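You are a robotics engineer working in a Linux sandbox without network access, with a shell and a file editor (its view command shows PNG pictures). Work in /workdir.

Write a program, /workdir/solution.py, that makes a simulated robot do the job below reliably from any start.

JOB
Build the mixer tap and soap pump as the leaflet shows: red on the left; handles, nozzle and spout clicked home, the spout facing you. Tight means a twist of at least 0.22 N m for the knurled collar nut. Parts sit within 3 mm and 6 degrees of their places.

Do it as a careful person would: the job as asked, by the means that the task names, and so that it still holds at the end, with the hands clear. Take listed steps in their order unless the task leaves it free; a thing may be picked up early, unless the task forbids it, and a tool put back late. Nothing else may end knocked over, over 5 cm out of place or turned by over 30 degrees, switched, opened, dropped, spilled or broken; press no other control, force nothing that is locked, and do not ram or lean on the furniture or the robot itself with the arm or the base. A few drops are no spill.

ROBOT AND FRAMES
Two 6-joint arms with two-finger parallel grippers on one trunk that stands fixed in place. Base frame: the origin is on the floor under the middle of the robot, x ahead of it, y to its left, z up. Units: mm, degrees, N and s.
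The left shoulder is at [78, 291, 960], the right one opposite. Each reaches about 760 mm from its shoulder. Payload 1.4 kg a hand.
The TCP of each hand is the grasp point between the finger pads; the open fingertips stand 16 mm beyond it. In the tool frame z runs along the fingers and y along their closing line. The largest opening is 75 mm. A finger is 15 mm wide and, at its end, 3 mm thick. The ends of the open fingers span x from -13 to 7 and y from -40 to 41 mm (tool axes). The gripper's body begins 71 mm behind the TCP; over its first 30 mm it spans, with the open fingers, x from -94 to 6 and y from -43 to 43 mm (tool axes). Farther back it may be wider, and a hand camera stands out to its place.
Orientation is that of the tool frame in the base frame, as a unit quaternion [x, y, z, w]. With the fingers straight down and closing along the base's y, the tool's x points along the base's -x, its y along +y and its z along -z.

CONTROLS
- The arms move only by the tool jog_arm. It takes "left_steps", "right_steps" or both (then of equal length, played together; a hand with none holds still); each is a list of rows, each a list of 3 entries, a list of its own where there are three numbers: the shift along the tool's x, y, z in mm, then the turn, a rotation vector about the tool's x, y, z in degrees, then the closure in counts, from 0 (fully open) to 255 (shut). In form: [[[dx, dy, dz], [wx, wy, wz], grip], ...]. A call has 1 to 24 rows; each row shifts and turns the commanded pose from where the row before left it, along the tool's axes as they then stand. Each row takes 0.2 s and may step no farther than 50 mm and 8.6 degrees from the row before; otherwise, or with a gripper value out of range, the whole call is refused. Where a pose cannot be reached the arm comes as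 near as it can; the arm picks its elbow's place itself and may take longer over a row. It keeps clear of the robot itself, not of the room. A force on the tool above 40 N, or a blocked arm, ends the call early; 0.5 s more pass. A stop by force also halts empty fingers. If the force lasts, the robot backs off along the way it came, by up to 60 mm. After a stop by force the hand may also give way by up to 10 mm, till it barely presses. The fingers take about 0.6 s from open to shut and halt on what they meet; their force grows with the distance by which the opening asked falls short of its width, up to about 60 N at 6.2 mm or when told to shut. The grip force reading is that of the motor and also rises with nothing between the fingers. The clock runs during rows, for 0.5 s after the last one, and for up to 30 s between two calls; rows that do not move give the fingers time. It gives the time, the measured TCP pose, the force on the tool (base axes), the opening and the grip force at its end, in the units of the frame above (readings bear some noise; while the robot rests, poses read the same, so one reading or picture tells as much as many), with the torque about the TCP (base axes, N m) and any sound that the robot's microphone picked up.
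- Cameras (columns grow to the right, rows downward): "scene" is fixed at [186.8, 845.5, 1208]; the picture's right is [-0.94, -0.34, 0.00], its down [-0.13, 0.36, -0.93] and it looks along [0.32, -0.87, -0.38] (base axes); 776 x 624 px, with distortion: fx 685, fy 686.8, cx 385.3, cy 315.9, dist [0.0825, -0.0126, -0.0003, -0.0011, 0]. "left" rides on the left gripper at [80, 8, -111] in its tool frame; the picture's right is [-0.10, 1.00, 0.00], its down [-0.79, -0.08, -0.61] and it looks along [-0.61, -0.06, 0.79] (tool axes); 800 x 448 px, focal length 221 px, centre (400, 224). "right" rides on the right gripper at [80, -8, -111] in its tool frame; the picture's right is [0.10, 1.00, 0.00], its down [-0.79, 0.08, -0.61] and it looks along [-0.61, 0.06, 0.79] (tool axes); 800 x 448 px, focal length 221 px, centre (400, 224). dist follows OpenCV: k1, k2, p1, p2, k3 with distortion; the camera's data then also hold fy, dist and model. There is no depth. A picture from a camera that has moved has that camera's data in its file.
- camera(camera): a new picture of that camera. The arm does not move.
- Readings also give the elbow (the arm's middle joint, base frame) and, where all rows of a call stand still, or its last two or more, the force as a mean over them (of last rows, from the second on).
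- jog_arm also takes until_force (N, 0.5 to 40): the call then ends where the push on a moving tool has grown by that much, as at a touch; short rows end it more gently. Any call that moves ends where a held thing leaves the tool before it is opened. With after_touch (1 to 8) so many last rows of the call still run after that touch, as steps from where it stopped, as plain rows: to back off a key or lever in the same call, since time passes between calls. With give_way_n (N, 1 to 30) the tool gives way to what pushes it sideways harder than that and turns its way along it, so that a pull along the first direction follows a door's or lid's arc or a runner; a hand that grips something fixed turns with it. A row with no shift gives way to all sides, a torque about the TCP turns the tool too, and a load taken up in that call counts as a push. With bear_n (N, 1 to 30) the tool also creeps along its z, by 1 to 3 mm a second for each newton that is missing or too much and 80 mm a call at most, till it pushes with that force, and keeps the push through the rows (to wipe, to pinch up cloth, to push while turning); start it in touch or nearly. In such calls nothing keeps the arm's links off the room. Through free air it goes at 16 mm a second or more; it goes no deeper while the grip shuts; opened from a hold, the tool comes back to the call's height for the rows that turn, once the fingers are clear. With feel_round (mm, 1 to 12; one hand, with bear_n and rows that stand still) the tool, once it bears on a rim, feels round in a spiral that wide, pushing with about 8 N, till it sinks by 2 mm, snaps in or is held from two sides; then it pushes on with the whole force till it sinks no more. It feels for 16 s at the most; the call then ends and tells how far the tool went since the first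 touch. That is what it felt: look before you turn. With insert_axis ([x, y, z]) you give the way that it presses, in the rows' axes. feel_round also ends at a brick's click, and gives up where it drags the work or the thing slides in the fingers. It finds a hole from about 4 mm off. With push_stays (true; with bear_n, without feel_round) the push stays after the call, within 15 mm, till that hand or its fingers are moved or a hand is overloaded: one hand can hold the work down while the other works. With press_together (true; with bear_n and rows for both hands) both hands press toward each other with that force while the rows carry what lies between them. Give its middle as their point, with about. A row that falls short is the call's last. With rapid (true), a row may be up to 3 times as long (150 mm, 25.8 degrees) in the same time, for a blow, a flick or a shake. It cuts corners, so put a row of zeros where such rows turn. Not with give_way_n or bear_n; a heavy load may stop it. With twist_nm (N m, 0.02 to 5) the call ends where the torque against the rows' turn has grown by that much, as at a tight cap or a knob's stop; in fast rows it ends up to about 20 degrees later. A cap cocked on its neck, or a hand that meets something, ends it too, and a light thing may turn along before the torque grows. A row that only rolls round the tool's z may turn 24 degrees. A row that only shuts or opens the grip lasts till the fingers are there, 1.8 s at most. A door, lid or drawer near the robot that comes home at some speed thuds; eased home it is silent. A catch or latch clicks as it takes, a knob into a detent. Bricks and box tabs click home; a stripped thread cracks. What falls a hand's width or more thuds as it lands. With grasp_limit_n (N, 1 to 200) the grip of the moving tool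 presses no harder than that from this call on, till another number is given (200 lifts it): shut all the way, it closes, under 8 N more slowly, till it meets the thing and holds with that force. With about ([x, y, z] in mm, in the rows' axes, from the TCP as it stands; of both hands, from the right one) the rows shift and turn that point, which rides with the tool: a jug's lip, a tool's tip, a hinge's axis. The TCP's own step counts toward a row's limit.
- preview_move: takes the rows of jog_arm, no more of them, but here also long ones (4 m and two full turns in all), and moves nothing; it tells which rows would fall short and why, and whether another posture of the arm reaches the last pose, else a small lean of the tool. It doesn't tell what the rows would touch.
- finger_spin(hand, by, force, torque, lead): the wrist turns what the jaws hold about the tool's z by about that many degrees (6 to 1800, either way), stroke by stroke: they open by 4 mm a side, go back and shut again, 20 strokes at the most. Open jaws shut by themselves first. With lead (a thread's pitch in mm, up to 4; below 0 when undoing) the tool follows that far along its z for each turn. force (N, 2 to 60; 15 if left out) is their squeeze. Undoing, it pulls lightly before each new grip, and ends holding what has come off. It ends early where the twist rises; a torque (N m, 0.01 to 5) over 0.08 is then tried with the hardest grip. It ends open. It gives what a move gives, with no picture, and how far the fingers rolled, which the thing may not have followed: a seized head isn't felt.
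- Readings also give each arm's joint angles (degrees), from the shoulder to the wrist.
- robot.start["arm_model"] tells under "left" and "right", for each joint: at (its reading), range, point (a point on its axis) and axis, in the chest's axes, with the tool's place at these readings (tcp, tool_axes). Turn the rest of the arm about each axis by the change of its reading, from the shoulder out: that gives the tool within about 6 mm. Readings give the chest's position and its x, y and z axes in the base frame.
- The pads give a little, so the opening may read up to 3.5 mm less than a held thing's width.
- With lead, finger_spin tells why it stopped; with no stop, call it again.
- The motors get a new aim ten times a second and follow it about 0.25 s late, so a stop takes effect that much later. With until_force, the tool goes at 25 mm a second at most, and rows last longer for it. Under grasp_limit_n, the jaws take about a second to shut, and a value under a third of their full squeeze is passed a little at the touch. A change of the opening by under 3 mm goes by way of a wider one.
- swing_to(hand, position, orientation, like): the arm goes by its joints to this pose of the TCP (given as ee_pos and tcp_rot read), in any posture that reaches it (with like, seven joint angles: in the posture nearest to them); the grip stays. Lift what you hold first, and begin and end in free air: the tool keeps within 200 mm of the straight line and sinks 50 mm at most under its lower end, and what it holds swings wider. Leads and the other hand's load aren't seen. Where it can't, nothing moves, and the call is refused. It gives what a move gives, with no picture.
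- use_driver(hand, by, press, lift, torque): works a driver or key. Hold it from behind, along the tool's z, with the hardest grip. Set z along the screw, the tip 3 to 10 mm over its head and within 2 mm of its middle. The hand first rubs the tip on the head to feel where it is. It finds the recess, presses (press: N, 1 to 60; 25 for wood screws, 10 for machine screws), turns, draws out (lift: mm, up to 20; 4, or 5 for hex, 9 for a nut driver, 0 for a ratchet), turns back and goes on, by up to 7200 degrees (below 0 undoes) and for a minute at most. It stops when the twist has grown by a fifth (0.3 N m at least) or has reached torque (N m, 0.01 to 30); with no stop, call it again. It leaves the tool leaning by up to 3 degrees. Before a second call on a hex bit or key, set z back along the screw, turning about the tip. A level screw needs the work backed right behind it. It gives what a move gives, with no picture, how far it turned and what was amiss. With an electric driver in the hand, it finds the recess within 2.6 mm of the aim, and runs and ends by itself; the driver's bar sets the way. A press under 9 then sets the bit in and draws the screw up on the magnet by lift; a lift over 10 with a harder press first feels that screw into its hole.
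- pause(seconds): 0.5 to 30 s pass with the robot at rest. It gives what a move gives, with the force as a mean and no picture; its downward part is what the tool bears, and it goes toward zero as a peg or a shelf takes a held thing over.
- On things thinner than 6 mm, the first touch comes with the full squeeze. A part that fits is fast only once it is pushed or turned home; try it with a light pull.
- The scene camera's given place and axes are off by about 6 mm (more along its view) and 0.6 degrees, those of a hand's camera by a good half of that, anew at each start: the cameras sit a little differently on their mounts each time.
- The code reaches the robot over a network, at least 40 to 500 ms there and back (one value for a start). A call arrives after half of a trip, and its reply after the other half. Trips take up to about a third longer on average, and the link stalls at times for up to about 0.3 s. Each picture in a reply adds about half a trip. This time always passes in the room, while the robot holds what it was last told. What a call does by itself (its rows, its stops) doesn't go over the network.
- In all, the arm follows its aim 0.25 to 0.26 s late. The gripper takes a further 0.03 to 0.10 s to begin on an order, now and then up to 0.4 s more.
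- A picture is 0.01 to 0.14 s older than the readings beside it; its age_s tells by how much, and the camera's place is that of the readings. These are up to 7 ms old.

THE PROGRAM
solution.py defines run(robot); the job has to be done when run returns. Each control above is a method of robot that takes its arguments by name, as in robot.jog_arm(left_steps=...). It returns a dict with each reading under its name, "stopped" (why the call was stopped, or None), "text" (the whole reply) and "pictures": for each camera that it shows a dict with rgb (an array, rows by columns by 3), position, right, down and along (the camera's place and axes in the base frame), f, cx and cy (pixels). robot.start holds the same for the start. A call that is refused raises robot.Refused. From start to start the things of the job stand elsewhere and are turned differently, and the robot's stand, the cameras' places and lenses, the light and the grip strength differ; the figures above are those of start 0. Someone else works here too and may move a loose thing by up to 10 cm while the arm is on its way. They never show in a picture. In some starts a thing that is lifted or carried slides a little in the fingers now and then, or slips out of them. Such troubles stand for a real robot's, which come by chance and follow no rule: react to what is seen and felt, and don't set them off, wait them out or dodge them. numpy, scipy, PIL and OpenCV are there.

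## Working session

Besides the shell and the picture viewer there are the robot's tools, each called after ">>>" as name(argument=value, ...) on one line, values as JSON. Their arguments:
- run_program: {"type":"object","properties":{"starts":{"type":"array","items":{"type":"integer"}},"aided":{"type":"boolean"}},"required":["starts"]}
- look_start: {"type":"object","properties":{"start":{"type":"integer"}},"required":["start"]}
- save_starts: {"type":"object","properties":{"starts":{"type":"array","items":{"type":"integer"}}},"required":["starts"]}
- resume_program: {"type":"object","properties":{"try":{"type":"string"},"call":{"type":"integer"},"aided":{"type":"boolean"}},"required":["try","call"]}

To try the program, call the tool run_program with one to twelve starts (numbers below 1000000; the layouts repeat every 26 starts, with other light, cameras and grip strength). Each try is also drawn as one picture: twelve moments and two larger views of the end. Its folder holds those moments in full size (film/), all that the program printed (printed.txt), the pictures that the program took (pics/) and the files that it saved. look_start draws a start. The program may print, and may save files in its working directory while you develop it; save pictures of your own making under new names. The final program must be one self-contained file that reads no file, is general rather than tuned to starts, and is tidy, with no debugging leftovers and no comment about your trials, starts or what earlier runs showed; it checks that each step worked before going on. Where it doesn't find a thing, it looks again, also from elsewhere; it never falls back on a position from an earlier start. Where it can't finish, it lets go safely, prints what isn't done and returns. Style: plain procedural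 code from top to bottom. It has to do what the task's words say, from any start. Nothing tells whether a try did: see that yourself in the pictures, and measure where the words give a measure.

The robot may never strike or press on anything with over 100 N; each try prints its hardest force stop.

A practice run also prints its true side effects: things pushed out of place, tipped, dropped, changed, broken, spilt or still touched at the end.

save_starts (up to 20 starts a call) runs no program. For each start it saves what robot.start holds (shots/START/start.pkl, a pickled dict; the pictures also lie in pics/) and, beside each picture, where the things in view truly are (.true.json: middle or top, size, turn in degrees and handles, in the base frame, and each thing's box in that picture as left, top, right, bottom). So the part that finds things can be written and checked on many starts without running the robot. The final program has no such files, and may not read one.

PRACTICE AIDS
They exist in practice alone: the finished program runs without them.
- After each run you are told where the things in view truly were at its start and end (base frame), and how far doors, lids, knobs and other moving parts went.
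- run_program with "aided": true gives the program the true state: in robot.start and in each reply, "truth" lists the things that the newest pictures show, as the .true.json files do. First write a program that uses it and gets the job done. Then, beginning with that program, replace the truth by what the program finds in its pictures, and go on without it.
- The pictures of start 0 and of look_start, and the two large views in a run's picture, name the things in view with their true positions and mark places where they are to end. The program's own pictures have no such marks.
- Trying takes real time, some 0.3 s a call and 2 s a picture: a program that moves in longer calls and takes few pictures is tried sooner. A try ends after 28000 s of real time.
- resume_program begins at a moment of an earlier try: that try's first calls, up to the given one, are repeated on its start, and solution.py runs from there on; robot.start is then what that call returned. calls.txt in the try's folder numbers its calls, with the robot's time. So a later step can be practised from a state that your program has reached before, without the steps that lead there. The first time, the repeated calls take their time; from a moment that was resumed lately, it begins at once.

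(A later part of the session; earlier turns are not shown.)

```bash
cd /workdir/dev; cat src/c_vision.py src/d_motion.py src/e_calibrate.py
```

```text
# ---------------------------------------------------------------- pictures

FOCAL, MIDDLE, SIZE = 221.1, np.array([399.5, 223.5]), np.array([800, 448])


def camera_pose(picture):
    u, _, v = np.linalg.svd(np.array([picture['right'], picture['down'], picture['along']], float).T)
    return pose(picture['position'], u @ v)


def project(camera, points):
    q = (points - camera[:3, 3]) @ camera[:3, :3]
    return q[..., :2] / np.maximum(q[..., 2:], 1) * FOCAL + MIDDLE


def pixel(image, uv):
    k = np.clip(np.round(uv), 0, SIZE - 1).astype(int)
    return image[k[..., 1], k[..., 0]]


def silhouette(camera, *clouds):
    """A mask of the clouds' convex outlines and of the picture's border."""
    mask = np.ones(SIZE[::-1], np.uint8)
    mask[2:-2, 2:-2] = 0
    for cloud in clouds:
        cv2.fillConvexPoly(mask, cv2.convexHull(np.round(project(camera, cloud)).astype(np.int32)), 1)
    return cv2.dilate(mask, np.ones((5, 5))) > 0


def make_view(hand, picture, width):
    """A hand camera's picture with the camera's pose and with masks of the gripper's body and the whole hand."""
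    arm = STATE[hand]
    joints = inverse(inv(arm['stand']) @ camera_pose(picture) @ inv(arm['given_mount']))
    rgb = cv2.GaussianBlur(np.asarray(picture['rgb'], np.float32), (0, 0), 0.6)
    red, green, blue = rgb.transpose(2, 0, 1)
    return dict(hand=hand, joints=joints, width=width, rgb=rgb, camera=true_pose(hand, joints) @ arm['mount'],
                tones=np.dstack([(red + green + blue) / 3, 2 * (red - green), 1.5 * (blue - green)]),
                body=silhouette(arm['mount'], BODY),
                mask=silhouette(arm['mount'], BODY, *finger_clouds(1, width), *finger_clouds(-1, width)))


def masked(view, mask):
    return dict({key: view[key] for key in view if isinstance(key, str)}, mask=mask)


def edge_maps(view, blur):
    """For eight directions, how clearly an edge runs across that direction at each pixel."""
    if ('maps', blur) not in view:
        smooth = cv2.GaussianBlur(view['tones'], (0, 0), 0.8)
        gx, gy = cv2.Sobel(smooth, -1, 1, 0) / 8, cv2.Sobel(smooth, -1, 0, 1) / 8
        xx, yy, xy = np.sum(gx * gx, 2), np.sum(gy * gy, 2), np.sum(gx * gy, 2)
        c, s = [cv2.GaussianBlur(m / (xx + yy + 9) * ~view['mask'], (0, 0), blur) for m in (xx - yy, 2 * xy)]
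        view['maps', blur] = np.dstack([c * np.cos(a) + s * np.sin(a) for a in np.arange(8) * np.pi / 4])
    return view['maps', blur]


def edge_samples(view, s, cover, spacing):
    """The points of a shape's outline that a view shows, with their pixels and the edges' normals there."""
    eye = view['camera'][:3, 3]
    points, directions = outline(s, eye, spacing)
    uv = project(view['camera'], points)
    run = project(view['camera'], points + 0.5 * directions) - uv
    keep = ~pixel(view['mask'], uv) & ((points - eye) @ view['camera'][:3, 2] > 20)
    keep[keep] = ~hidden(points[keep], eye, joined(s, cover))
    return points[keep], uv[keep], unit(run[keep, ::-1] * [-1, 1])


def sweep(view, s, motions, blur, spacing=3.0, cover=shape()):
    """How well the shape's outline matches the picture after each of many rigid motions."""
    points, _, normals = edge_samples(view, s, cover, spacing)
    if len(points) < 5:
        return np.zeros(len(motions))
    way = np.round(np.arctan2(normals[:, 1], normals[:, 0]) * 8 / np.pi).astype(int) % 8
    maps, scores = edge_maps(view, blur), []
    for chunk in np.array_split(inv(view['camera']) @ motions, len(motions) // 2000 + 1):
        q = points @ chunk[:, :3, :3].transpose(0, 2, 1) + chunk[:, None, :3, 3]
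        k = np.clip(np.round(q[..., :2] / np.maximum(q[..., 2:], 1) * FOCAL + MIDDLE), 0, SIZE - 1).astype(int)
        scores.append(maps[k[..., 1], k[..., 0], way].mean(1))
    return np.concatenate(scores)


def match(view, s, cover=shape()):
    """How well the shape's outline lies on the picture's edges: about 0 by chance, 1 at best."""
    return sweep(view, s, np.eye(4)[None], 0.5, 2.0, cover)[0]


def motions_in(frame, sixes):
    """Rigid motions from rows of three turns and three shifts in a frame."""
    motions = np.tile(np.eye(4), (len(sixes), 1, 1))
    motions[:, :3, :3], motions[:, :3, 3] = turn(sixes[:, :3]), sixes[:, 3:]
    return frame @ motions @ inv(frame)


def edges_near(view, uv, normals, window):
    """Offsets and weights of the picture's edges along each normal."""
    steps = np.arange(-window - 1, window + 1.01, 0.5)
    beside = np.array([-1.2, 0, 1.2])[:, None] * normals[:, None, None, ::-1] * [-1, 1]
    at = (uv[:, None, None] + steps[:, None, None] * normals[:, None, None] + beside).astype(np.float32)
    at = at.reshape(len(uv), -1, 2)
    tones = cv2.remap(view['tones'], at[..., 0], at[..., 1], cv2.INTER_LINEAR, borderMode=cv2.BORDER_REPLICATE)
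    tones = tones.reshape(len(uv), len(steps), 3, 3).mean(2)
    change = np.linalg.norm(tones[:, 2:] - tones[:, :-2], axis=2)
    a, b, c = change[:, :-2], change[:, 1:-1], change[:, 2:]
    peak = (b > a) & (b >= c) & (b > 2.5)
    return steps[2:-2] + 0.25 * (a - c) / np.minimum(a - 2 * b + c, -1e-6) * peak, peak * b / (b + 8)


def refine(views, model, T, frame, spread, windows=(4, 2.5, 2), cover=shape(), spacing=2.0, expected=None):
    """Fits a model's pose to the edges in the views.

    The pose may leave the expected one by about spread (three turns and three shifts in frame).
    Gives the pose, the share of the outline that was found, and the fit's information matrix.
    """
    expected = T if expected is None else expected
    prior = np.diag(0.6 / np.square(np.array(spread, float)))
    for window in windows:
        found, s = [], placed(model, T)
        for view in views:
            points, uv, normals = edge_samples(view, s, cover, spacing)
            if len(points):
                q = apply(inv(view['camera']), points)
                slope = FOCAL * np.c_[normals / q[:, 2:], -np.sum(normals * q[:, :2], 1) / q[:, 2] ** 2]
                slope = slope @ view['camera'][:3, :3].T @ frame[:3, :3]
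                found.append((np.c_[np.radians(np.cross(apply(inv(frame), points), slope)), slope],
                              *edges_near(view, uv, normals, window)))
        if sum(len(f[0]) for f in found) < 12:
            return T, 0.0, prior
        jacobian, offsets, weights = [np.vstack(rows) for rows in zip(*found)]
        so_far, step = gap(np.eye(4), inv(frame) @ T @ inv(expected) @ frame), np.zeros(6)
        for sigma in np.geomspace(window / 2, max(0.6, window / 5), 8):
            misses = offsets - (jacobian @ step)[:, None]
            shares = weights * np.exp(-0.5 * (misses / sigma) ** 2)
            shares /= shares.sum(1, keepdims=True) + 0.15
            information = (jacobian * shares.sum(1, keepdims=True)).T @ jacobian + prior
            step += np.linalg.solve(information, jacobian.T @ np.sum(shares * misses, 1) - prior @ (so_far + step))
        T = frame @ nudge(step) @ inv(frame) @ T
    return T, shares.sum(1).mean(), information


# ---------------------------------------------------------------- moving and looking

def read_pose(reply, hand):
    return pose(reply[hand + '_ee_pos'], Rotation.from_quat(reply[hand + '_tcp_rot']).as_matrix())


def as_true(hand, T):
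    return true_pose(hand, inverse(inv(STATE[hand]['stand']) @ T))


def tool(hand):
    """Where the tool is now."""
    return as_true(hand, read_pose(STATE['reply'], hand))


def opening(hand):
    return STATE['reply'][hand + '_gripper_width']


def closure(width):
    return int(round(np.clip(255 * (1 - width / 75), 0, 255)))


def between(A, B, mm, degrees):
    """Poses on the straight way from A to B, at most so far apart."""
    rest = gap(A, B)
    count = int(np.ceil(max(np.linalg.norm(rest[3:]) / mm, np.linalg.norm(rest[:3]) / degrees, 1e-6)))
    return [A @ nudge(rest * (i + 1) / count) for i in range(count)]


def jog(hand, poses, grip=None, still=0, **options):
    """Plays one row for each pose, then some rows that stand still. Gives the last reply."""
    arm = STATE[hand]
    arm['grip'] = arm['grip'] if grip is None else grip
    rows = []
    for T in poses:
        T = arm['stand'] @ forward(joints_for(hand, T))
        for T in between(arm['command'], T, 48, 8.4):
            step = gap(arm['command'], T)
            rows.append([step[3:].tolist(), step[:3].tolist(), arm['grip']])
            arm['command'] = T
    rows += [[[0, 0, 0], [0, 0, 0], arm['grip']]] * still
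    for first in range(0, len(rows), 24):
        STATE['reply'] = STATE['robot'].jog_arm(**{hand + '_steps': rows[first:first + 24]}, **options)
        note(hand, options)  #D
        if STATE['reply']['stopped']:
            break
    if STATE['reply']['stopped']:
        arm['command'] = read_pose(STATE['reply'], hand)
    return STATE['reply']


def move(hand, *targets, mm=35, degrees=7, **options):
    """Goes in straight lines through the targets, slowing down before the last."""
    poses = [as_true(hand, STATE[hand]['command'])]
    for target in targets:
        poses += between(poses[-1], target, mm, degrees)
    if len(poses) > 2:
        poses.insert(-1, poses[-2] @ nudge(0.7 * gap(poses[-2], poses[-1])))
    return jog(hand, poses[1:], **options)


def commanded(hand):
    return as_true(hand, STATE[hand]['command'])


def settle(hand, T, rise=10):
    """Comes down to a pose with every joint arriving from the same side, so that friction and play repeat."""
    start = true_pose(hand, joints_for(hand, shifted(T, Z * rise)) + [0.6, 0, 0, 0, -1, 1])
    way = between(commanded(hand), start, 15, 5)
    return jog(hand, way + [start, shifted(T, Z * 0.6 * rise), shifted(T, Z * 0.2 * rise), T], still=2)


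def look(hand):
    picture = STATE['robot'].camera(camera=hand)['pictures'][hand]
    view = make_view(hand, picture, opening(hand))
    keep(view, picture)  #D
    return view


# ---------------------------------------------------------------- calibration

# How far the six joint readings, the arm's foot and the tool's frame may be off.
ERROR_SPREAD = np.array([1, 2, 2, 4, 3, 3, 3, 3, 6, 60, 60, 60, 0.4, 0.4, 0.4, 1, 1, 1.0])
PLAY = np.array([0.12, 0.12, 0.12, 0.6, 0.6, 0.6])


def set_up(robot):
    STATE.clear()
    STATE.update(robot=robot, reply=robot.start, built=[], loose={})
    for hand, side in SIDE.items():
        stand = pose(np.array(robot.start['chest position']) + [60, 300 * side, 0])
        axes = dict(right=[-0.0973 * side, 0.9952, 0], down=[-0.7871, -0.0771 * side, -0.612],
                    along=[-0.6091, -0.0594 * side, 0.7909], position=[80.28, 7.8 * side, -110.55])
        STATE[hand] = dict(stand=stand, foot=stand, errors=np.zeros(18), sightings=[], grip=0,
                           given_mount=camera_pose(axes), mount=camera_pose(axes), command=read_pose(robot.start, hand))


def find_mount(hand, views):
    """Finds where the hand's camera really sits from the fingers' outline in its pictures."""
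    arm = STATE[hand]
    given, bare = arm['given_mount'], silhouette(np.eye(4))
    views = [dict(tones=view['tones'], camera=given, mask=bare) for view in views]
    fingers, span = finger_shape(hand, 75), np.arange(-15, 15.1, 1.2)
    motions = motions_in(np.eye(4), grid([0], [0], [0], span, span[4:-4], span))
    start = motions[np.argmax(sum(sweep(view, fingers, motions, 1.5) for view in views))]
    T, score, _ = refine(views, fingers, start, given, [0.5] * 3 + [6] * 3, (4, 3, 2, 2), expected=np.eye(4))
    say('mount', hand, gap(given, inv(T) @ given), round(score, 2))  #D
    if score < 0.55:
        raise Unfinished(f'the {hand} camera does not show its fingers')
    arm['mount'] = inv(T) @ given


def assembly():
    return joined(TAP, *STATE['built'])


def sight_tap(view, cover=shape(), rough=False):
    """Corrects a view's camera pose by the tap's outline and keeps it as a sighting. Tells if that worked."""
    tap, T, windows, spread = assembly(), np.eye(4), (5, 3, 2, 2), [1.5] * 3 + [5] * 3
    if rough:
        span = np.arange(-7, 7.1)
        motions = motions_in(view['camera'], grid(span, span, span, [0], [0], [0]))
        T, windows, spread = motions[np.argmax(sweep(view, tap, motions, 2, 8))], (10, 7, 5, 3, 2, 2), [6] * 3 + [20] * 3
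    T, _, information = refine([view], tap, T, view['camera'], spread, windows, cover, 3.0)
    score = match(dict(view, camera=inv(T) @ view['camera']), tap, cover)
    say('   tap', view['hand'], gap(view['camera'], inv(T) @ view['camera']), round(score, 2))  #D
    if score < 0.35:
        return False
    view['camera'] = inv(T) @ view['camera']
    doubt = 4 * np.linalg.inv(information) + np.diag(PLAY ** 2)
    STATE[view['hand']]['sightings'].append((view['joints'], view['camera'], np.linalg.inv(np.linalg.cholesky(doubt))))
    return True


def fit_errors(hand):
    """Fits the errors of the arm's readings to all its sightings of the tap."""
    arm = STATE[hand]

    def misses(errors):
        return np.concatenate([weight @ gap(camera, true_pose(hand, joints, errors) @ arm['mount'])
                               for joints, camera, weight in arm['sightings']] + [errors / ERROR_SPREAD])

    arm['errors'] = least_squares(misses, arm['errors'], loss='soft_l1', f_scale=2, x_scale=ERROR_SPREAD,
                                  max_nfev=12).x


def search_tap(view):
    """The tap's pose in a view whose camera pose is in the robot's base frame, or None."""
    found = []
    edge_maps(view, 3)
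    for x, y, z in grid([480, 600], [-140, 0, 140], [775, 800, 825]):
        middle, span = pose((x, y, z)), np.arange(-72, 73, 6)
        motions = motions_in(middle, grid([0], [0], np.arange(-16, 17, 4), span, span, [0]))
        seen = dict(view, camera=inv(middle) @ view['camera'])
        scores = sweep(seen, TAP, inv(middle) @ motions @ middle, 3, 12)
        found.append((scores.max(), motions[scores.argmax()] @ middle))
    best, best_score = None, 0.4
    edge_maps(view, 0.5)
    for _, T in sorted(found, key=lambda f: -f[0])[:6]:
        seen = dict(view, camera=inv(T) @ view['camera'])
        fix = refine([seen], TAP, np.eye(4), np.eye(4), [5] * 3 + [25] * 3, (12, 9, 7, 5, 4, 3, 2, 2), spacing=3.0)[0]
        seen['camera'] = inv(T @ fix) @ view['camera']
        score = match(seen, TAP) * np.all(np.abs(project(seen['camera'], grid([0], [-200, 110], [0])) - MIDDLE) < MIDDLE)
        say(round(score, 2), end=' ')  #D
        if score > best_score:
            best, best_score = T @ fix, score
    say('search', view['hand'], None if best is None else gap(np.eye(4), best), round(best_score, 2))  #D
    return best


def park(hand):
    arm = STATE[hand]
    move(hand, arm['foot'] @ pose((190, 70 * SIDE[hand], 50), aim(20 * SIDE[hand], 15)))


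def calibrate(hand):
    """Finds the tap, then looks at it from several postures to learn the errors of the arm's readings."""
    arm, side = STATE[hand], SIDE[hand]
    for x, y, z, heading in ((400, 100, 1030, -15), (400, 0, 1030, 0), (380, 220, 1040, -35), (430, -80, 1030, -15)):
        move(hand, pose((x, y * side, z), aim(heading * side, 25)), grip=0, still=2)
        view = look(hand)
        tap = search_tap(view)
        if tap is not None:
            break
    else:
        raise Unfinished('the tap was not found')
    seen_from = inv(tap) @ view['camera']
    arm['foot'] = inv(pose(tap[:3, 3], turn(Z * heading_of(tap[:3, 0])))) @ arm['stand']
    view['camera'], views = seen_from, [view]
    sight_tap(view)
    fit_errors(hand)
    for x, y, z, heading, tilt, lean in CALIBRATION_POSES:
        T = pose((x, y * side, z), aim(heading * side, tilt) @ turn(X * lean * side))
        if reachable(hand, T):
            move(hand, T, still=2)
            views.append(look(hand))
            if sight_tap(views[-1], rough=len(arm['sightings']) < 4):
                fit_errors(hand)
    if len(arm['sightings']) < 5:
        raise Unfinished(f'the {hand} camera lost sight of the tap')
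    find_mount(hand, views[::2])
    fit_errors(hand)
    say('errors', hand, arm['errors'])  #D


CALIBRATION_POSES = ((-70, 70, 170, -15, 35, 0), (-40, 0, 150, 15, 40, 0), (-40, 140, 160, -70, 30, 0),
                     (-130, 60, 140, -10, 10, 0), (-150, 200, 130, -45, 25, 15), (-10, 260, 200, -65, 45, -15),
                     (-150, -60, 170, 25, 30, -10), (-30, 75, 130, -25, 35, 0))
```

```bash
cd /workdir/dev; cat src/f_plan.py src/g_handle.py
```

```text
# ---------------------------------------------------------------- keeping clear

# The table, the deck's legs and the leaflet on its stand.
TABLE_TOP = shape(boxes=[[-300, -900, -200, 700, 900, TABLE]])
FURNITURE = shape(boxes=[[-60, -215, TABLE, 60, 125, -25]]
                  + [[150 + 0.55 * z, -240, TABLE, 450, 190, z + 20] for z in range(0, 300, 30)])


def arm_shape(hand):
    """The room that a hand, its camera and its forearm take up now."""
    T, spread = tool(hand), opening(hand) / 2
    elbow = apply(STATE[hand]['foot'] @ inv(STATE[hand]['stand']), STATE['reply'][hand + '_elbow'])
    fingers, body, wrist, stalk, camera = apply(T, [[0, 0, 18], [-44, 0, -65], [-44, 0, -250], [0, 0, -125], [110, 0, -120]])
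    return joined(rod([fingers, body, wrist, elbow], [spread + 8, 68, 50, 50]), rod([stalk, camera], [20, 28]))


def things(without=None):
    loose = [placed(part['shape'], part['pose']) for part in STATE['loose'].values() if part is not without]
    return joined(FURNITURE, assembly(), *loose)


def obstacles(hand):
    return joined(TABLE_TOP, things(), arm_shape(OTHER[hand]))


def clearances(hand, poses, width, room):
    """At each pose, how near the fingers come to the shape, and how near the rest of the hand."""
    balls, radii = hand_balls(hand, width)
    gaps = distances(np.vstack([apply(T, balls) for T in poses]), room).reshape(len(poses), -1) - radii
    return gaps[:, radii == 0].min(1), gaps[:, radii > 0].min(1)


def clearance(hand, poses, width, room, load=None):
    """How near the hand, and the points of its load, come to the shape at these poses."""
    balls, radii = hand_balls(hand, width)
    if load is not None:
        balls, radii = np.vstack([balls, load]), np.r_[radii, np.zeros(len(load))]
    return np.min(distances(np.vstack([apply(T, balls) for T in poses]), room) - np.tile(radii, len(poses)))


def drawn_in(hand, T, height):
    """T raised to a height and drawn toward the arm's foot until the arm reaches it."""
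    T = shifted(T, Z * max(0, height - T[2, 3]))
    for _ in range(30):
        if reachable(hand, T, elbow=34):
            break
        T = shifted(T, turn(Z * outward(hand, T[:3, 3])) @ X * -10)
    return T


def travel(hand, goal, load=None, width=None, room=None, margin=18, **options):
    """Goes to a pose by the lowest way that keeps the hand and its load clear."""
    if np.linalg.norm(gap(commanded(hand), tool(hand))[3:]) > 4:
        STATE[hand]['command'] = read_pose(STATE['reply'], hand)
    start, width = tool(hand), opening(hand) if width is None else width
    room = obstacles(hand) if room is None else room
    ends = [clearance(hand, [T], width, room, load) - 1.5 for T in (start, goal)]
    best = None
    for height in (-100, 20, 60, 100, 140, 180, 220, 260, 300):
        stops = [start, drawn_in(hand, start, height), drawn_in(hand, goal, height), goal]
        legs = [between(A, B, 15, 6) for A, B in zip(stops, stops[1:])]
        if all(reachable(hand, T, elbow=26) for leg in legs for T in leg[::2]):
            spare = min(clearance(hand, leg, width, room, load) - min(margin, need)
                        for leg, need in zip(legs, (ends[0], margin, ends[1])))
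            if best is None or spare > best[0]:
                best = spare, stops[1:]
            if spare >= 0:
                break
    say('   travel', goal[:3, 3], 'height', height, None if best is None else round(best[0], 1), np.round(ends, 1))  #D
    if best is None or best[0] < -12:
        raise Unfinished(f'the {hand} arm has no clear way')
    stops = [B for A, B in zip([start] + best[1], best[1]) if np.abs(gap(A, B)).max() > 0.5]
    return move(hand, *stops, **options) if stops else STATE['reply']


def go_home(hand):
    arm = STATE[hand]
    travel(hand, arm['foot'] @ pose((190, 70 * SIDE[hand], 50), aim(20 * SIDE[hand], 15)))


def watch(hand, point):
    """Brings a hand's camera to where it best sees how far a point is from the other hand."""
    mount, room = STATE[hand]['mount'], obstacles(hand)
    ahead = turn(Z * heading_of(tool(OTHER[hand])[:3, 1])) @ -Y
    screen = joined(assembly(), arm_shape(OTHER[hand]))
    options = []
    for around, far, climb, aside, tilt in grid(np.arange(50, 101, 12.5), [130, 160, 195, 235, 290, 350], [18, 28, 38],
                                                [0, 20, 35, 48], [20, 35, 50]):
        heading = heading_of(ahead) - SIDE[hand] * around
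        eye = point - turn(Z * heading) @ turn(Y * climb) @ X * far
        axes = aim(heading + SIDE[hand] * aside, tilt)
        T = pose(eye - axes @ mount[:3, 3], axes)
        uv = project(T @ mount, [point, point + ahead, point + Z * 30, point - Z * 30])
        if np.all(np.abs(uv - MIDDLE) < MIDDLE - 45):
            options.append((abs(np.linalg.det([uv[1] - uv[0], unit(uv[2] - uv[0])])) * (1 - climb / 120), T))
    own = silhouette(mount, BODY, *finger_clouds(1, 0), *finger_clouds(-1, 0))
    around = point + np.outer([-25, 0, 25], ahead)
    for score, T in sorted(options, key=lambda option: -option[0]):
        if (reachable(hand, T, elbow=36) and not pixel(own, project(T @ mount, around)).any()
                and not hidden(around, (T @ mount)[:3, 3], screen).any() and clearance(hand, [T], 0, room) > 25):
            say('   watch', round(score, 2), (T @ mount)[:3, 3])  #D
            return travel(hand, T, width=0, grip=255, still=2)
    raise Unfinished(f'the {hand} camera cannot get a side view')


# ---------------------------------------------------------------- picking and placing

PAD, CORNER = np.array([0.5, 0, 14]), np.array([7, 0, 17.5])
TILTS = (20, 25, 30, 35, 40, 45, 50)


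def grip_on(part, side, tilt):
    """The tool's pose in the part's frame for a grip from a side."""
    axes = aim(side, tilt)
    return pose(Z * (part['corner'] + (axes @ (PAD - CORNER))[2]) - axes @ PAD, axes)


def wide(part):
    return min(75, part['width'] + 18)


def ease(hand, part, poses, lift):
    """How well the hand can work at each tool pose and above it; -inf where it cannot."""
    values = np.full(len(poses), -np.inf)
    off = np.array([wrap(heading_of(T[:3, 1]) - 90 - outward(hand, T[:3, 3])) for T in poses])
    good = [i for i, T in enumerate(poses) if abs(off[i]) < 110 and reachable(hand, T, 33)
            and reachable(hand, shifted(T, Z * lift), 33)]
    if good:
        poses = [poses[i] for i in good]
        fingers, rest = clearances(hand, poses, wide(part), things(part))
        rest = np.minimum(rest, clearances(hand, poses, wide(part), TABLE_TOP)[1])
        value = np.minimum(fingers, 8) + np.minimum(rest, 20) / 2 - np.abs(off[good]) / 15
        values[good] = np.where((fingers > 0.5) & (rest > 4), value, -np.inf)
    return values


def grip_table(hand, part, T, lift, turns=(0,), tilts=TILTS):
    """For each side and tilt of a grip on the part at pose T: the ease at its best turn, and that turn."""
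    headings = sorted({(side + by) % 360 for side in part['sides'] for by in turns})
    poses = [T @ grip_on(part, heading, tilt) for heading in headings for tilt in tilts]
    values = dict(zip(headings, ease(hand, part, poses, lift).reshape(len(headings), -1)))
    table = np.array([[values[(side + by) % 360] for by in turns] for side in part['sides']])
    return table.max(1), np.array(turns)[table.argmax(1)]


def best_grip(part, start, end, goal, tilts=TILTS):
    """Of the grips in two tables, the best for both: its ease, the grip and the part's pose at the goal."""
    total = start[0] + end[0] - np.abs(np.array(tilts) - 30) / 4
    side, tilt = np.unravel_index(total.argmax(), total.shape)
    return total[side, tilt], grip_on(part, part['sides'][side], tilts[tilt]), goal @ pose(axes=turn(Z * end[1][side, tilt]))


def free_spots(part):
    """Places on the table in front of the deck, those with the most room first."""
    spots = grid(np.arange(-200, -109, 22), np.arange(-200, 201, 25), [TABLE])
    room = np.minimum(distances(spots + Z * 10, things(part)), 90)
    return spots[np.argsort(-room + np.abs(spots[:, 1]) / 10 + np.abs(spots[:, 0] + 160) / 10)]


def plan(hand, part, goal, lift):
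    """The next move of a part on its way to a goal: the hand, its grip, where to put the part and if that is the goal."""
    end = grip_table(hand, part, goal, lift, part['turns'], TILTS)
    end[0][:, np.array(TILTS) > 42] = -np.inf
    starts = {h: grip_table(h, part, part['pose'], part['lift'] + 15) for h in SIDE}
    value, grip, place = best_grip(part, starts[hand], end, goal)
    if value > -np.inf:
        return hand, grip, place, True
    best = (-np.inf,)
    for spot in free_spots(part)[:40:4]:
        for yaw in (0,) if len(part['turns']) > 4 else range(0, 360 // len(part['turns']), 30):
            T = pose(spot, turn(Z * yaw))
            onward = best_grip(part, grip_table(hand, part, T, part['lift'] + 15), end, goal)[0]
            for h in SIDE if onward > -np.inf else ():
                if starts[h][0].max() > -np.inf:
                    value, grip, place = best_grip(part, starts[h], grip_table(h, part, T, 40, part['turns']), T)
                    best = max(best, (value + onward, h, grip, place), key=lambda option: option[0])
        if best[0] > 45:
            break
    if best[0] == -np.inf:
        raise Unfinished(f"no way was found to bring the {part['name']} to its place")
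    return *best[1:], False


def surface_points(s):
    return np.vstack([outline(s, eye, 6.0)[0] for eye in (X * 900, Y * 900)])


def locate(view, part, span=8.0, cover=shape()):
    """Fits the pose of a standing part near where it is thought to be. Gives the pose and how well it matches."""
    T, steps = part['pose'], np.arange(-span, span + 0.1, 1.0)
    frame, cover = pose(T[:3, 3]), joined(cover, shape(boxes=[[-900, -900, -300, 900, 900, part['floor'] - 0.5]]))
    yaws = np.arange(-12, 13, 3) if len(part['turns']) <= 4 else [0]
    motions = motions_in(frame, grid([0], [0], yaws, steps, steps, [0]))
    start = motions[np.argmax(sweep(view, placed(part['shape'], T), motions, 1.0, 1.5, cover))] @ T
    T = refine([view], part['shape'], start, frame, [0.1, 0.1, 20 if len(yaws) > 1 else 0.01, 20, 20, 0.1],
               (3, 2.5, 2, 2), cover, 1.0, expected=T)[0]
    return pose(T[:3, 3], turn(Z * heading_of(T[:3, 0]))), match(view, placed(part['shape'], T), cover)


def crossing(sights, height):
    """The point nearest to some lines of sight, each given by two points, and to a height."""
    normal, right = np.outer(Z, Z) / 6, Z * height / 6
    for weight, (eye, point) in zip(range(1, 9), sights):
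        across = weight * (np.eye(3) - np.outer(unit(point - eye), unit(point - eye)))
        normal, right = normal + across, right + across @ point
    return np.linalg.solve(normal, right)


def tool_in(view):
    return view['camera'] @ inv(STATE[view['hand']]['mount'])


def own_view(hand, part):
    """A picture by the hand that holds the part, with the camera's pose corrected by the tap."""
    view = look(hand)
    if not sight_tap(view, placed(part['shape'], tool(hand) @ part['held'])):
        raise Unfinished(f'the {hand} camera lost sight of the tap')
    return view


def side_view(hand, part):
    """A picture of the held part by the other hand, with the gripper and its nearer finger masked."""
    view, T = look(OTHER[hand]), tool(hand)
    near = np.sign(apply(inv(T), view['camera'][:3, 3])[1])
    clouds = [apply(T, cloud) for cloud in [BODY] + finger_clouds(near, opening(hand))]
    view = masked(view, view['mask'] | silhouette(view['camera'], *clouds))
    if not sight_tap(view, placed(part['shape'], T @ part['held'])):
        raise Unfinished(f'the {OTHER[hand]} camera lost sight of the tap')
    return view


def measure_held(hand, part):
    """Finds how the part sits in the fingers from both hands' pictures. Gives its pose and how well it matches."""
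    own = own_view(hand, part)
    views, T = [masked(own, own['body']), side_view(hand, part)], tool_in(own)
    guess, cover = T @ part['held'], assembly()
    frame = pose(apply(T, PAD), turn(Z * (heading_of(T[:3, 1]) - 90)))
    span = np.arange(-7, 7.1)
    motions = motions_in(frame, grid([0], span * 2, [0], span, [0], span))
    start = motions[np.argmax(sum(sweep(view, placed(part['shape'], guess), motions, 1, 1.5, cover) for view in views))]
    spread = [1, 6, 4 if part['kind'] in ('handle', 'nozzle') else 0.01, 5, 1, 5]
    found = refine(views, part['shape'], start @ guess, frame, spread, (3, 2.5, 2, 2), cover, 1.0, expected=guess)[0]
    scores = [match(view, placed(part['shape'], found), cover) for view in views]
    say('   held', gap(frame, found @ inv(guess) @ frame), np.round(scores, 2), 'at', found[:3, 3], found[:2, 2] * 57.3)  #D
    STATE.setdefault('fits', []).append(dict(kind=part['kind'], pose=found, views=[(v['call'], v['camera']) for v in views]))  #D
    part['held'] = inv(T) @ found
    return found, min(scores)


def holding(hand, part):
    return abs(opening(hand) + 2 - part['width']) < 3.5


def shut(hand):
    for force in (7, 25, 200):
        jog(hand, [], grip=255, still=2, grasp_limit_n=force)


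def overlook(hand, part, grip):
    """A pose over a grip from which the hand's camera looks steeply down on the part."""
    T, room = part['pose'] @ grip, obstacles(hand)
    ahead = np.cross(T[:3, 1], Z)
    options = [shifted(T, Z * up + ahead * by) for up, by in ((75, 45), (75, 25), (75, 0), (100, 0), (75, -25), (50, -25))]
    return next((T for T in options if reachable(hand, T) and clearance(hand, [T], wide(part), room) > 12), options[-1])


def pick(hand, part, grip):
    travel(hand, overlook(hand, part, grip), grip=closure(wide(part)), still=2)
    sights, middle = [], Z * (part['corner'] + 4)
    height = part['pose'][2, 3] + middle[2]
    for lift in (28, 0):
        view = look(hand)
        T, score = locate(view, part, 8 if lift else 4)
        sights.append((view['camera'][:3, 3], T[:3, 3] + middle))
        T[:3, 3] = crossing(sights, height) - middle
        say('   locate', T[:3, 3] - part['pose'][:3, 3], round(heading_of(T[:3, 0]) - heading_of(part['pose'][:3, 0]), 1), round(score, 2))  #D
        part['pose'] = T
        goal = shifted(T @ grip, Z * lift)
        if lift:
            move(hand, shifted(goal, Z * 25))
            settle(hand, goal)
        else:
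            move(hand, goal @ inv(tool(hand)) @ commanded(hand), mm=12, still=2)
    if np.linalg.norm(gap(goal, tool(hand))[3:]) > 2:
        move(hand, goal @ inv(tool(hand)) @ commanded(hand), still=2)
    shut(hand)
    if not holding(hand, part):
        raise Unfinished('no grip')
    part['held'] = inv(tool(hand)) @ part['pose']
    part['held'][1, 3] = 0
    del STATE['loose'][part['name']]
    move(hand, shifted(commanded(hand), Z * part['lift']), mm=12)
    check_held(hand, part)


def check_held(hand, part):
    if not holding(hand, part):
        raise Unfinished(f"the {part['name']} was dropped")


def carry(hand, part, T):
    travel(hand, T @ inv(part['held']), load=apply(part['held'], surface_points(part['shape'])))
    check_held(hand, part)


def push_of(hand):
    return np.array(STATE['reply'].get(hand + '_mean force', STATE['reply'][hand + '_force']))


def lower(hand, depth, limit=5, step=4):
    """Lowers the tool step by step until something bears it, then eases off. Gives how far it sank."""
    start = tool(hand)[2, 3]
    for _ in range(int(np.ceil(depth / step))):
        move(hand, shifted(commanded(hand), -Z * step), mm=2, still=3)
        if push_of(hand)[2] > limit:
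            break
    sunk = start - tool(hand)[2, 3]
    if push_of(hand)[2] > 3:
        move(hand, shifted(commanded(hand), Z * push_of(hand)[2] / 3.5), still=1)
    return sunk


def release(hand, part, rise=30):
    jog(hand, [], grip=closure(min(75, part['width'] + 12)), still=3)
    move(hand, shifted(commanded(hand), Z * rise), mm=12, still=2)


def set_down(hand, part, place):
    carry(hand, part, shifted(place, Z * 25))
    move(hand, shifted(place, Z * 5) @ inv(part['held']), mm=10, still=2)
    check_held(hand, part)
    lower(hand, 14, 3, 2.5)
    T = tool(hand) @ part['held']
    part.update(pose=pose(np.r_[T[:2, 3], TABLE], turn(Z * heading_of(T[:3, 0]))), floor=TABLE)
    release(hand, part)
    STATE['loose'][part['name']] = part


def fetch(hand, part, goal, lift):
    """Gets the part into the hand with a grip that suits its goal, if need be by way of the table."""
    for _ in range(4):
        mover, grip, place, direct = plan(hand, part, goal, lift)
        say('PLAN', part['name'], mover, direct, place[:3, 3], heading_of((part['pose'] @ grip)[:3, 1]) - 90, heading_of((place @ grip)[:3, 1]) - 90, np.degrees(np.arccos(-grip[2, 2])))  #D
        go_home(OTHER[mover])
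        pick(mover, part, grip)
        if direct:
            return place
        set_down(mover, part, place)
    raise Unfinished(f"the {part['name']} could not be gripped for its place")


def bring(hand, part, seat, mouth):
    """Holds the part in line with its seat, just over the height at which it meets it. Gives its pose."""
    goal = pose(np.r_[seat[:2, 3], mouth + 4], seat[:3, :3])
    carry(hand, part, shifted(goal, Z * 17))
    watch(OTHER[hand], goal[:3, 3] + Z * 10)
    settle(hand, shifted(goal, Z * 7) @ inv(part['held']))
    check_held(hand, part)
    return line_up(hand, part, goal, measure_held(hand, part)[0])


def line_up(hand, part, goal, now, rounds=6, tolerance=0.45):
    """Steers the held part from its measured pose to a goal, by what the hand's camera sees of the tap."""
    for attempt in range(rounds):
        miss = gap(goal, now)
        say('   miss', miss)  #D
        if attempt and np.hypot(*miss[3:5]) < tolerance + 0.05 * attempt and np.hypot(*miss[:2]) < 1:
            break
        if np.abs(miss).max() > 25:
            raise Unfinished('the part is far off')
        share = 1 if attempt < 2 else 0.7
        settle(hand, now @ nudge(share * gap(now, goal)) @ inv(now) @ commanded(hand))
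        now = tool_in(own_view(hand, part)) @ part['held']
    return now
```

```bash
cd /workdir/dev; cat src/dbg.py xlib.py x5.py build.py vw.py lg.sh rep.sh v4.py
```

```text
def note(hand, options):  #D
    r = STATE['reply']; STATE['calls'] = STATE.get('calls', 0) + 1  #D
    STATE.setdefault('log', []).append(dict({k: v for k, v in r.items() if k != 'pictures'}, hand=hand, options=options, true=tool(hand), command=STATE[hand]['command'], call=STATE['calls']))  #D
    T = tool(hand); extra = [l for l in r['text'].split('\n') if not l.startswith(('time_s', 'left', 'right', 'chest', 'truth'))]  #D
    say(' ', STATE['calls'], hand[0], r['time_s'], T[:3, 3].round(1), 'h%.0f t%.1f' % (heading_of(T[:3, 1]) - 90, np.degrees(np.arccos(-T[2, 2]))), 'lag', gap(STATE[hand]['command'], read_pose(r, hand))[3:].round(1), 'F', r.get(hand + '_mean force', r[hand + '_force']), 'M', r[hand + '_moment'], 'w', r[hand + '_gripper_width'], r[hand + '_finger_force'], options or '', r['stopped'] or '', ' | '.join(extra)[:300])  #D
def keep(view, picture):  #D
    STATE['calls'] = STATE.get('calls', 0) + 1; view['call'] = STATE['calls']  #D
    STATE.setdefault('views', []).append(dict(call=STATE['calls'], tag=STATE.get('tag'), hand=view['hand'], joints=view['joints'], width=view['width'], camera=view['camera'], picture=dict(picture, rgb=None), png=cv2.imencode('.png', np.asarray(picture['rgb']))[1]))  #D
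def dump(name='state.pkl'):  #D
    pickle.dump({k: v for k, v in STATE.items() if k != 'robot' and (name == 'state.pkl' or k not in ('views', 'log'))} | {'reply': {k: v for k, v in STATE['reply'].items() if k != 'pictures'}, 'start_truth': STATE['robot'].start.get('truth')}, open(name, 'wb'))  #D
def say(*a, **k):  #D
    if 'robot' in STATE and hasattr(STATE['robot'], 'jog_arm'):  #D
        with open('log.txt', 'a') as f: print(*a, **k, file=f)  #D
    else: print(*a, **k)  #D
def resume(robot, path):  #D
    STATE.clear(); STATE.update(pickle.load(open(path, 'rb'))); STATE.update(robot=robot, views=[], log=[])  #D
def mark(name):  #D
    dump('mark_%s.pkl' % name); say('MARK', name, STATE.get('calls'))  #D


O = np.array([540, 15, 795.])
def from_truth(truth):
    for k, t in truth.items():
        kind = k[0].split()[-1]
        c = np.array(t['centre']) - O; c[2] = t['foot_top_z'][0] - O[2]; yaw = t['yaw'] - 90
        if kind == 'nozzle': c = c - turn(Z * yaw) @ X * 21.5
        if kind in KINDS:
            name = k[0].split()[0] + ' ' + kind if kind in ('cartridge', 'handle') else kind
            while name in STATE['loose']: name += '2'
            STATE['loose'][name] = dict(KINDS[kind], kind=kind, name=name, floor=c[2] + {'flange': 22.8, 'pump': 52.6}.get(kind, 0), pose=pose(c, turn(Z * yaw)))
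    STATE['loose']['rack'] = dict(shape=shape(boxes=[[-200, -320, TABLE, -140, -260, -34], [-130, -320, TABLE, -70, -260, -4], [-60, -320, TABLE, 0, -260, -20]]), pose=np.eye(4))
    STATE['loose']['spout'] = dict(shape=rod([[-30, -290, -60], [-30, -290, 120], [12, -325, 150], [55, -361, 120], [55, -361, 80]], [12, 20, 20, 20, 12]), pose=np.eye(4))


def step(hand, name, xy, seat, mouth, yaw=0, let=True):
    part = STATE['loose'][name]; STATE['tag'] = name; say('STEP', name)
    goal = pose((*xy, seat), turn(Z * yaw))
    place = fetch(hand, part, shifted(goal, Z * 3), mouth - seat + 25)
    now = bring(hand, part, place, mouth); tell(part['kind']); STATE['part'] = part; STATE['now'] = now; mark(name.replace(' ', '_'))
    sunk = lower(hand, now[2, 3] - seat + 8); say('   BASE', round(now[2, 3] - sunk, 1)); tell(part['kind'])
    if let:
        release(hand, part); look(hand); look(OTHER[hand]); tell(part['kind'])
        STATE['built'].append(placed(part['shape'], goal)); mark(name.replace(' ', '_') + '_done')
    return part


def start_aided(robot):
    set_up(robot)
    truth = {}
    def collect(r):
        for t in r.get('truth', []):
            if 'centre' in t: truth[t['name'], tuple(t['centre'])] = t
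    collect(robot.start)
    for h in SIDE: park(h)
    for h in SIDE:
        calibrate(h); collect(STATE['reply']); park(h)
    from_truth(truth); STATE['truth'] = truth; mark('calibrated')


def tell(name):
    for t in STATE['reply'].get('truth', []):
        if name in t['name'] and 'centre' in t and min(np.hypot(*(np.array(t['centre']) - O - tool(h)[:3, 3])[:2]) for h in SIDE) < 70: say('      TRUTH', t['name'], np.array(t['centre']) - O, 'tilt', t.get('tilt'), 'yaw', t.get('yaw'), np.array(t['foot_top_z']) - O[2])


def twist(hand, axis):
    r = STATE['reply']; F = np.array(r.get(hand + '_mean force', r[hand + '_force']))
    return r[hand + '_moment'][2] + np.cross(tool(hand)[:3, 3] - axis, F)[2] / 1000


def run(robot):
    try:
        start_aided(robot)
        step('right', 'flange', (0, -170), -22.6, 0)
        step('right', 'bush', (0, 0), 36.2, 62.2)
        step('left', 'red cartridge', (0, 75), 36, 61.4)
        step('right', 'blue cartridge', (0, -75), 36, 61.4)
        h = 'left'
        name = max([k for k in STATE['loose'] if k.startswith('nut')], key=lambda k: STATE['loose'][k]['pose'][1, 3])
        step(h, name, (0, 75), 52, 87, let=False); look(h); look('right'); mark('nut_on')
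        A = np.array([0, 75, 60.])
        for i in range(5):
            jog(h, [swung(commanded(h), A, -a) for a in (3.3, 6.6, 10)], still=3); say('   twist', round(twist(h, A), 2)); tell('nut')
        look(h); look('right')
    except Unfinished as e: print(e)
    finally:
        dump()
import sys,glob,re
# build.py [main.py] [final]
args=sys.argv[1:]; final='final' in args; args=[a for a in args if a!='final']
files=sorted(glob.glob('/workdir/dev/src/[a-y]_*.py'))
lib=''.join(open(f).read() for f in files)
dbg=open('/workdir/dev/src/dbg.py').read()
open('/workdir/dev/lib.py','w').write(lib+dbg)
if args:
    src=lib+('' if final else dbg)+''.join(open(a).read() for a in args)
    if final: src=''.join(l for l in src.splitlines(True) if not l.rstrip().endswith('#D'))
    compile(src,'solution.py','exec'); open('/workdir/solution.py','w').write(src)
from lib import *
def load(run):
    S=pickle.load(open(f'/workdir/runs/{run}/state.pkl','rb')); STATE.clear(); STATE.update(S); return S
def rgb_of(v): return cv2.imdecode(v['png'],1)
def view_of(v): return make_view(v['hand'],dict(v['picture'],rgb=rgb_of(v)),v['width'])
def virtual(rgb,cam,P,half,px=500,gam=.7):
    """upright virtual camera looking at P; half = half field in mm. returns image and projector"""
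    e=cam[:3,3]; z=unit(P-e); x=unit(np.cross(z,Z)); y=np.cross(z,x); f=px/2/half*np.linalg.norm(P-e)
    g=(grid(np.arange(px),np.arange(px))-(px-1)/2)/f
    uv=project(cam,e+100*(z+g[:,1:]*x+g[:,:1]*y)).reshape(px,px,2).astype(np.float32)
    im=cv2.remap((255*(rgb/255.)**gam).astype(np.uint8),uv[...,0],uv[...,1],cv2.INTER_CUBIC)[...,::-1].copy()
    def pr(Q):
        q=(np.asarray(Q,float)-e)@np.c_[x,y,z]; return q[...,:2]/q[...,2:]*f+(px-1)/2
    return im,pr
def dots(im,uv,c=(255,255,0),r=1):
    for u in uv: cv2.circle(im,tuple(np.round(u*16).astype(int)),int(16*r),c,-1,cv2.LINE_AA,4)
def sheet(ims,cols,out='/workdir/pics/a.png'):
    ims=list(ims)
    while len(ims)%cols: ims.append(np.zeros_like(ims[0]))
    cv2.imwrite(out,np.vstack([np.hstack(ims[i:i+cols]) for i in range(0,len(ims),cols)]))
def label(im,s,y=15): cv2.putText(im,str(s),(4,y),0,.5,(0,255,255),1,cv2.LINE_AA); return im
O=np.array([540,15,796.])
#!/bin/bash
# lg.sh run : compact log
d=$(ls -d /workdir/runs/$1* | head -1); sed -e 's/ lag \[[^]]*\]//; s/ M \[[^]]*\]//; s/  */ /g; s/\[ /[/g' $d/log.txt | cut -c1-${2:-200}; cat $d/printed.txt | tail -20
#!/bin/bash
for d in /workdir/runs/$1*; do echo == $(basename $d); /workdir/dev/lg.sh $(basename $d) 260 | grep -E "${2:-STEP|PLAN|BASE|TRUTH|held|stopped|twist|locate|Error|reach}" | cut -c1-${3:-130}; tail -3 $d/printed.txt; done
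from vw import *
import sys
# v4.py half run:call ...   zoom near the fingertips
half=float(sys.argv[1]); ims=[]
for a in sys.argv[2:]:
    run,cs=a.split(':'); S=load(run)
    for v in S['views']:
        if str(v['call']) in cs.split(','):
            T=v['camera']@inv(S[v['hand']]['mount'])
            im,pr=virtual(rgb_of(v),v['camera'],apply(T,[0,0,14])-Z*25,half,400)
            ims.append(label(im,f"{run} {v['call']}"))
sheet(ims,min(4,len(ims)))
```

View /workdir/start0/pics/000_scene.png

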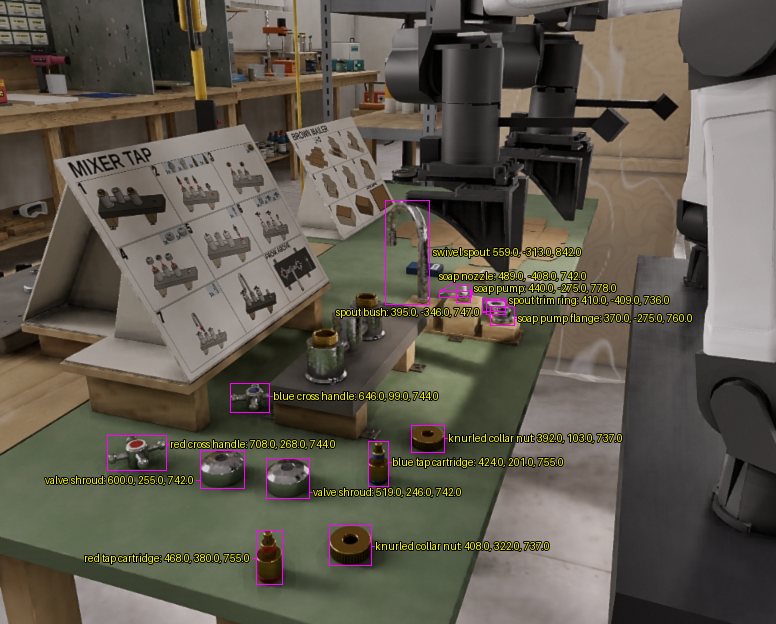

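```bash
cd /workdir; ls; ls runs | tail -30; ls shots | head -40; ls shots/0 shots/0/pics; ls runs/018_start1 runs/018_start1/pics | head -100; cat shots/0/pics/*scene.true.json | head -c 2500
```

```text
dev
pics
runs
shots
solution.py
start0
002_start1
004_start0
005_start0
005_start3
005_start9
006_start1
006_start25
006_start9
007_start0
007_start9
008_start0
009_start0
010_start0
011_start0
012_start0
013_start0
014_start0
015_start0
016_start0
017_start1
017_start3
017_start9
018_start1
018_start9
0
1
10
11
12
13
14
15
16
17
18
19
2
20
21
22
23
24
25
3
4
5
6
7
8
9
shots/0:
pics
start.pkl

shots/0/pics:
000_left.json
000_left.png
000_left.true.json
000_right.json
000_right.png
000_right.true.json
000_scene.json
000_scene.png
000_scene.true.json
runs/018_start1:
calls.txt
film
film.png
log.txt
mark_bush.pkl
mark_bush_done.pkl
mark_calibrated.pkl
mark_flange.pkl
mark_flange_done.pkl
mark_red_cartridge.pkl
mark_red_cartridge_done.pkl
pics
printed.txt
solution.py
state.pkl

runs/018_start1/pics:
000_left.json
000_left.png
000_right.json
000_right.png
000_scene.json
000_scene.png
005_left.json
005_left.png
008_left.json
008_left.png
010_left.json
010_left.png
013_left.json
013_left.png
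015_left.json
015_left.png
018_left.json
018_left.png
020_left.json
020_left.png
023_left.json
023_left.png
027_right.json
027_right.png
030_right.json
030_right.png
032_right.json
032_right.png
035_right.json
035_right.png
037_right.json
037_right.png
040_right.json
040_right.png
042_right.json
042_right.png
045_right.json
045_right.png
050_right.json
050_right.png
054_right.json
054_right.png
066_right.json
066_right.png
067_left.json
067_left.png
070_right.json
070_right.png
072_right.json
072_right.png
074_right.json
074_right.png
089_right.json
089_right.png
091_left.json
091_left.png
095_right.json
095_right.png
098_right.json
098_right.png
109_right.json
109_right.png
110_left.json
110_left.png
113_right.json
113_right.png
115_right.json
115_right.png
117_right.json
117_right.png
132_right.json
132_right.png
133_left.json
133_left.png
137_left.json
137_left.png
141_left.json
141_left.png
151_left.json
151_left.png
152_right.json
152_right.png
{"time_s": 0.0, "things": [{"name": "red tap cartridge", "centre": [468.0, 380.0, 755.0], "size": [24.0, 24.0, 51.0], "yaw": -70.0, "tilt": 0, "foot_top_z": [730.0, 781.0], "box": [256, 530, 282, 584]}, {"name": "valve shroud", "centre": [600.0, 255.0, 742.0], "size": [49.0, 49.0, 25.0], "yaw": -60.0, "tilt": 0, "foot_top_z": [730.0, 755.0], "box": [200, 450, 244, 488]}, {"name": "blue tap cartridge", "centre": [424.0, 201.0, 755.0], "size": [24.0, 24.0, 51.0], "yaw": -74.0, "tilt": 0, "foot_top_z": [730.0, 781.0], "box": [368, 441, 388, 486]}, {"name": "valve shroud", "centre": [519.0, 246.0, 742.0], "size": [49.0, 49.0, 25.0], "yaw": -111.0, "tilt": 0, "foot_top_z": [730.0, 755.0], "box": [266, 458, 309, 498]}, {"name": "spout bush", "centre": [395.0, -346.0, 747.0], "size": [34.0, 34.0, 35.0], "yaw": -61.0, "tilt": 0, "foot_top_z":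 [730.0, 765.0], "box": [486, 300, 505, 314]}, {"name": "spout trim ring", "centre": [410.0, -409.0, 736.0], "size": [42.0, 42.0, 13.0], "yaw": -80.0, "tilt": 0, "foot_top_z": [730.0, 743.0], "box": [482, 298, 505, 311]}, {"name": "soap pump flange", "centre": [370.0, -275.0, 760.0], "size": [40.0, 40.0, 44.0], "yaw": -90.0, "tilt": 0, "foot_top_z": [738.0, 782.0], "box": [490, 306, 514, 325]}, {"name": "soap pump", "centre": [440.0, -275.0, 778.0], "size": [25.0, 25.0, 79.0], "yaw": -90.0, "tilt": 0, "foot_top_z": [738.0, 817.0], "box": [456, 285, 470, 302]}, {"name": "knurled collar nut", "centre": [408.0, 322.0, 737.0], "size": [42.0, 42.0, 14.0], "yaw": -112.0, "tilt": 0, "foot_top_z": [730.0, 744.0], "box": [329, 525, 371, 565]}, {"name": "red cross handle", "centre": [708.0, 268.0, 744.0], "size": [66.0, 66.0, 28.0], "yaw": -38.0, "tilt": 0, "foot_top_z": [730.0, 757.0], "box": [107, 435, 166, 470]}, {"name": "knurled collar nut", "centre": [392.0, 103.0, 737.0], "size": [42.0, 42.0, 14.0], "yaw": -87.0, "tilt": 0, "foot_top_z": [730.0, 744.0], "box": [411, 425, 444, 452]}, {"name": "blue cross handle", "centre": [646.0, 99.0, 744.0], "size": [66.0, 66.0, 28.0], "yaw": -62.0, "tilt": 0, "foot_top_z": [730.0, 757.0], "box": [230, 383, 269, 412]}, {"name": "swivel spout", "centre": [559.0, -313.0, 842.0], "size": [25.0, 134.0, 216.0], "yaw": 50.0, "tilt": 2, "foot_top_z": [731.0, 952.0], "box": [385, 200, 429, 304]}, {"name": "soap nozzle", "centre": [489.0, -408.0, 742.0], "size": [25.0, 68.0, 24.0], "yaw": 82.0, "tilt": 0, "foot_top_z": [730.0, 754.0], "box": [439, 291, 471, 297]}]}
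```

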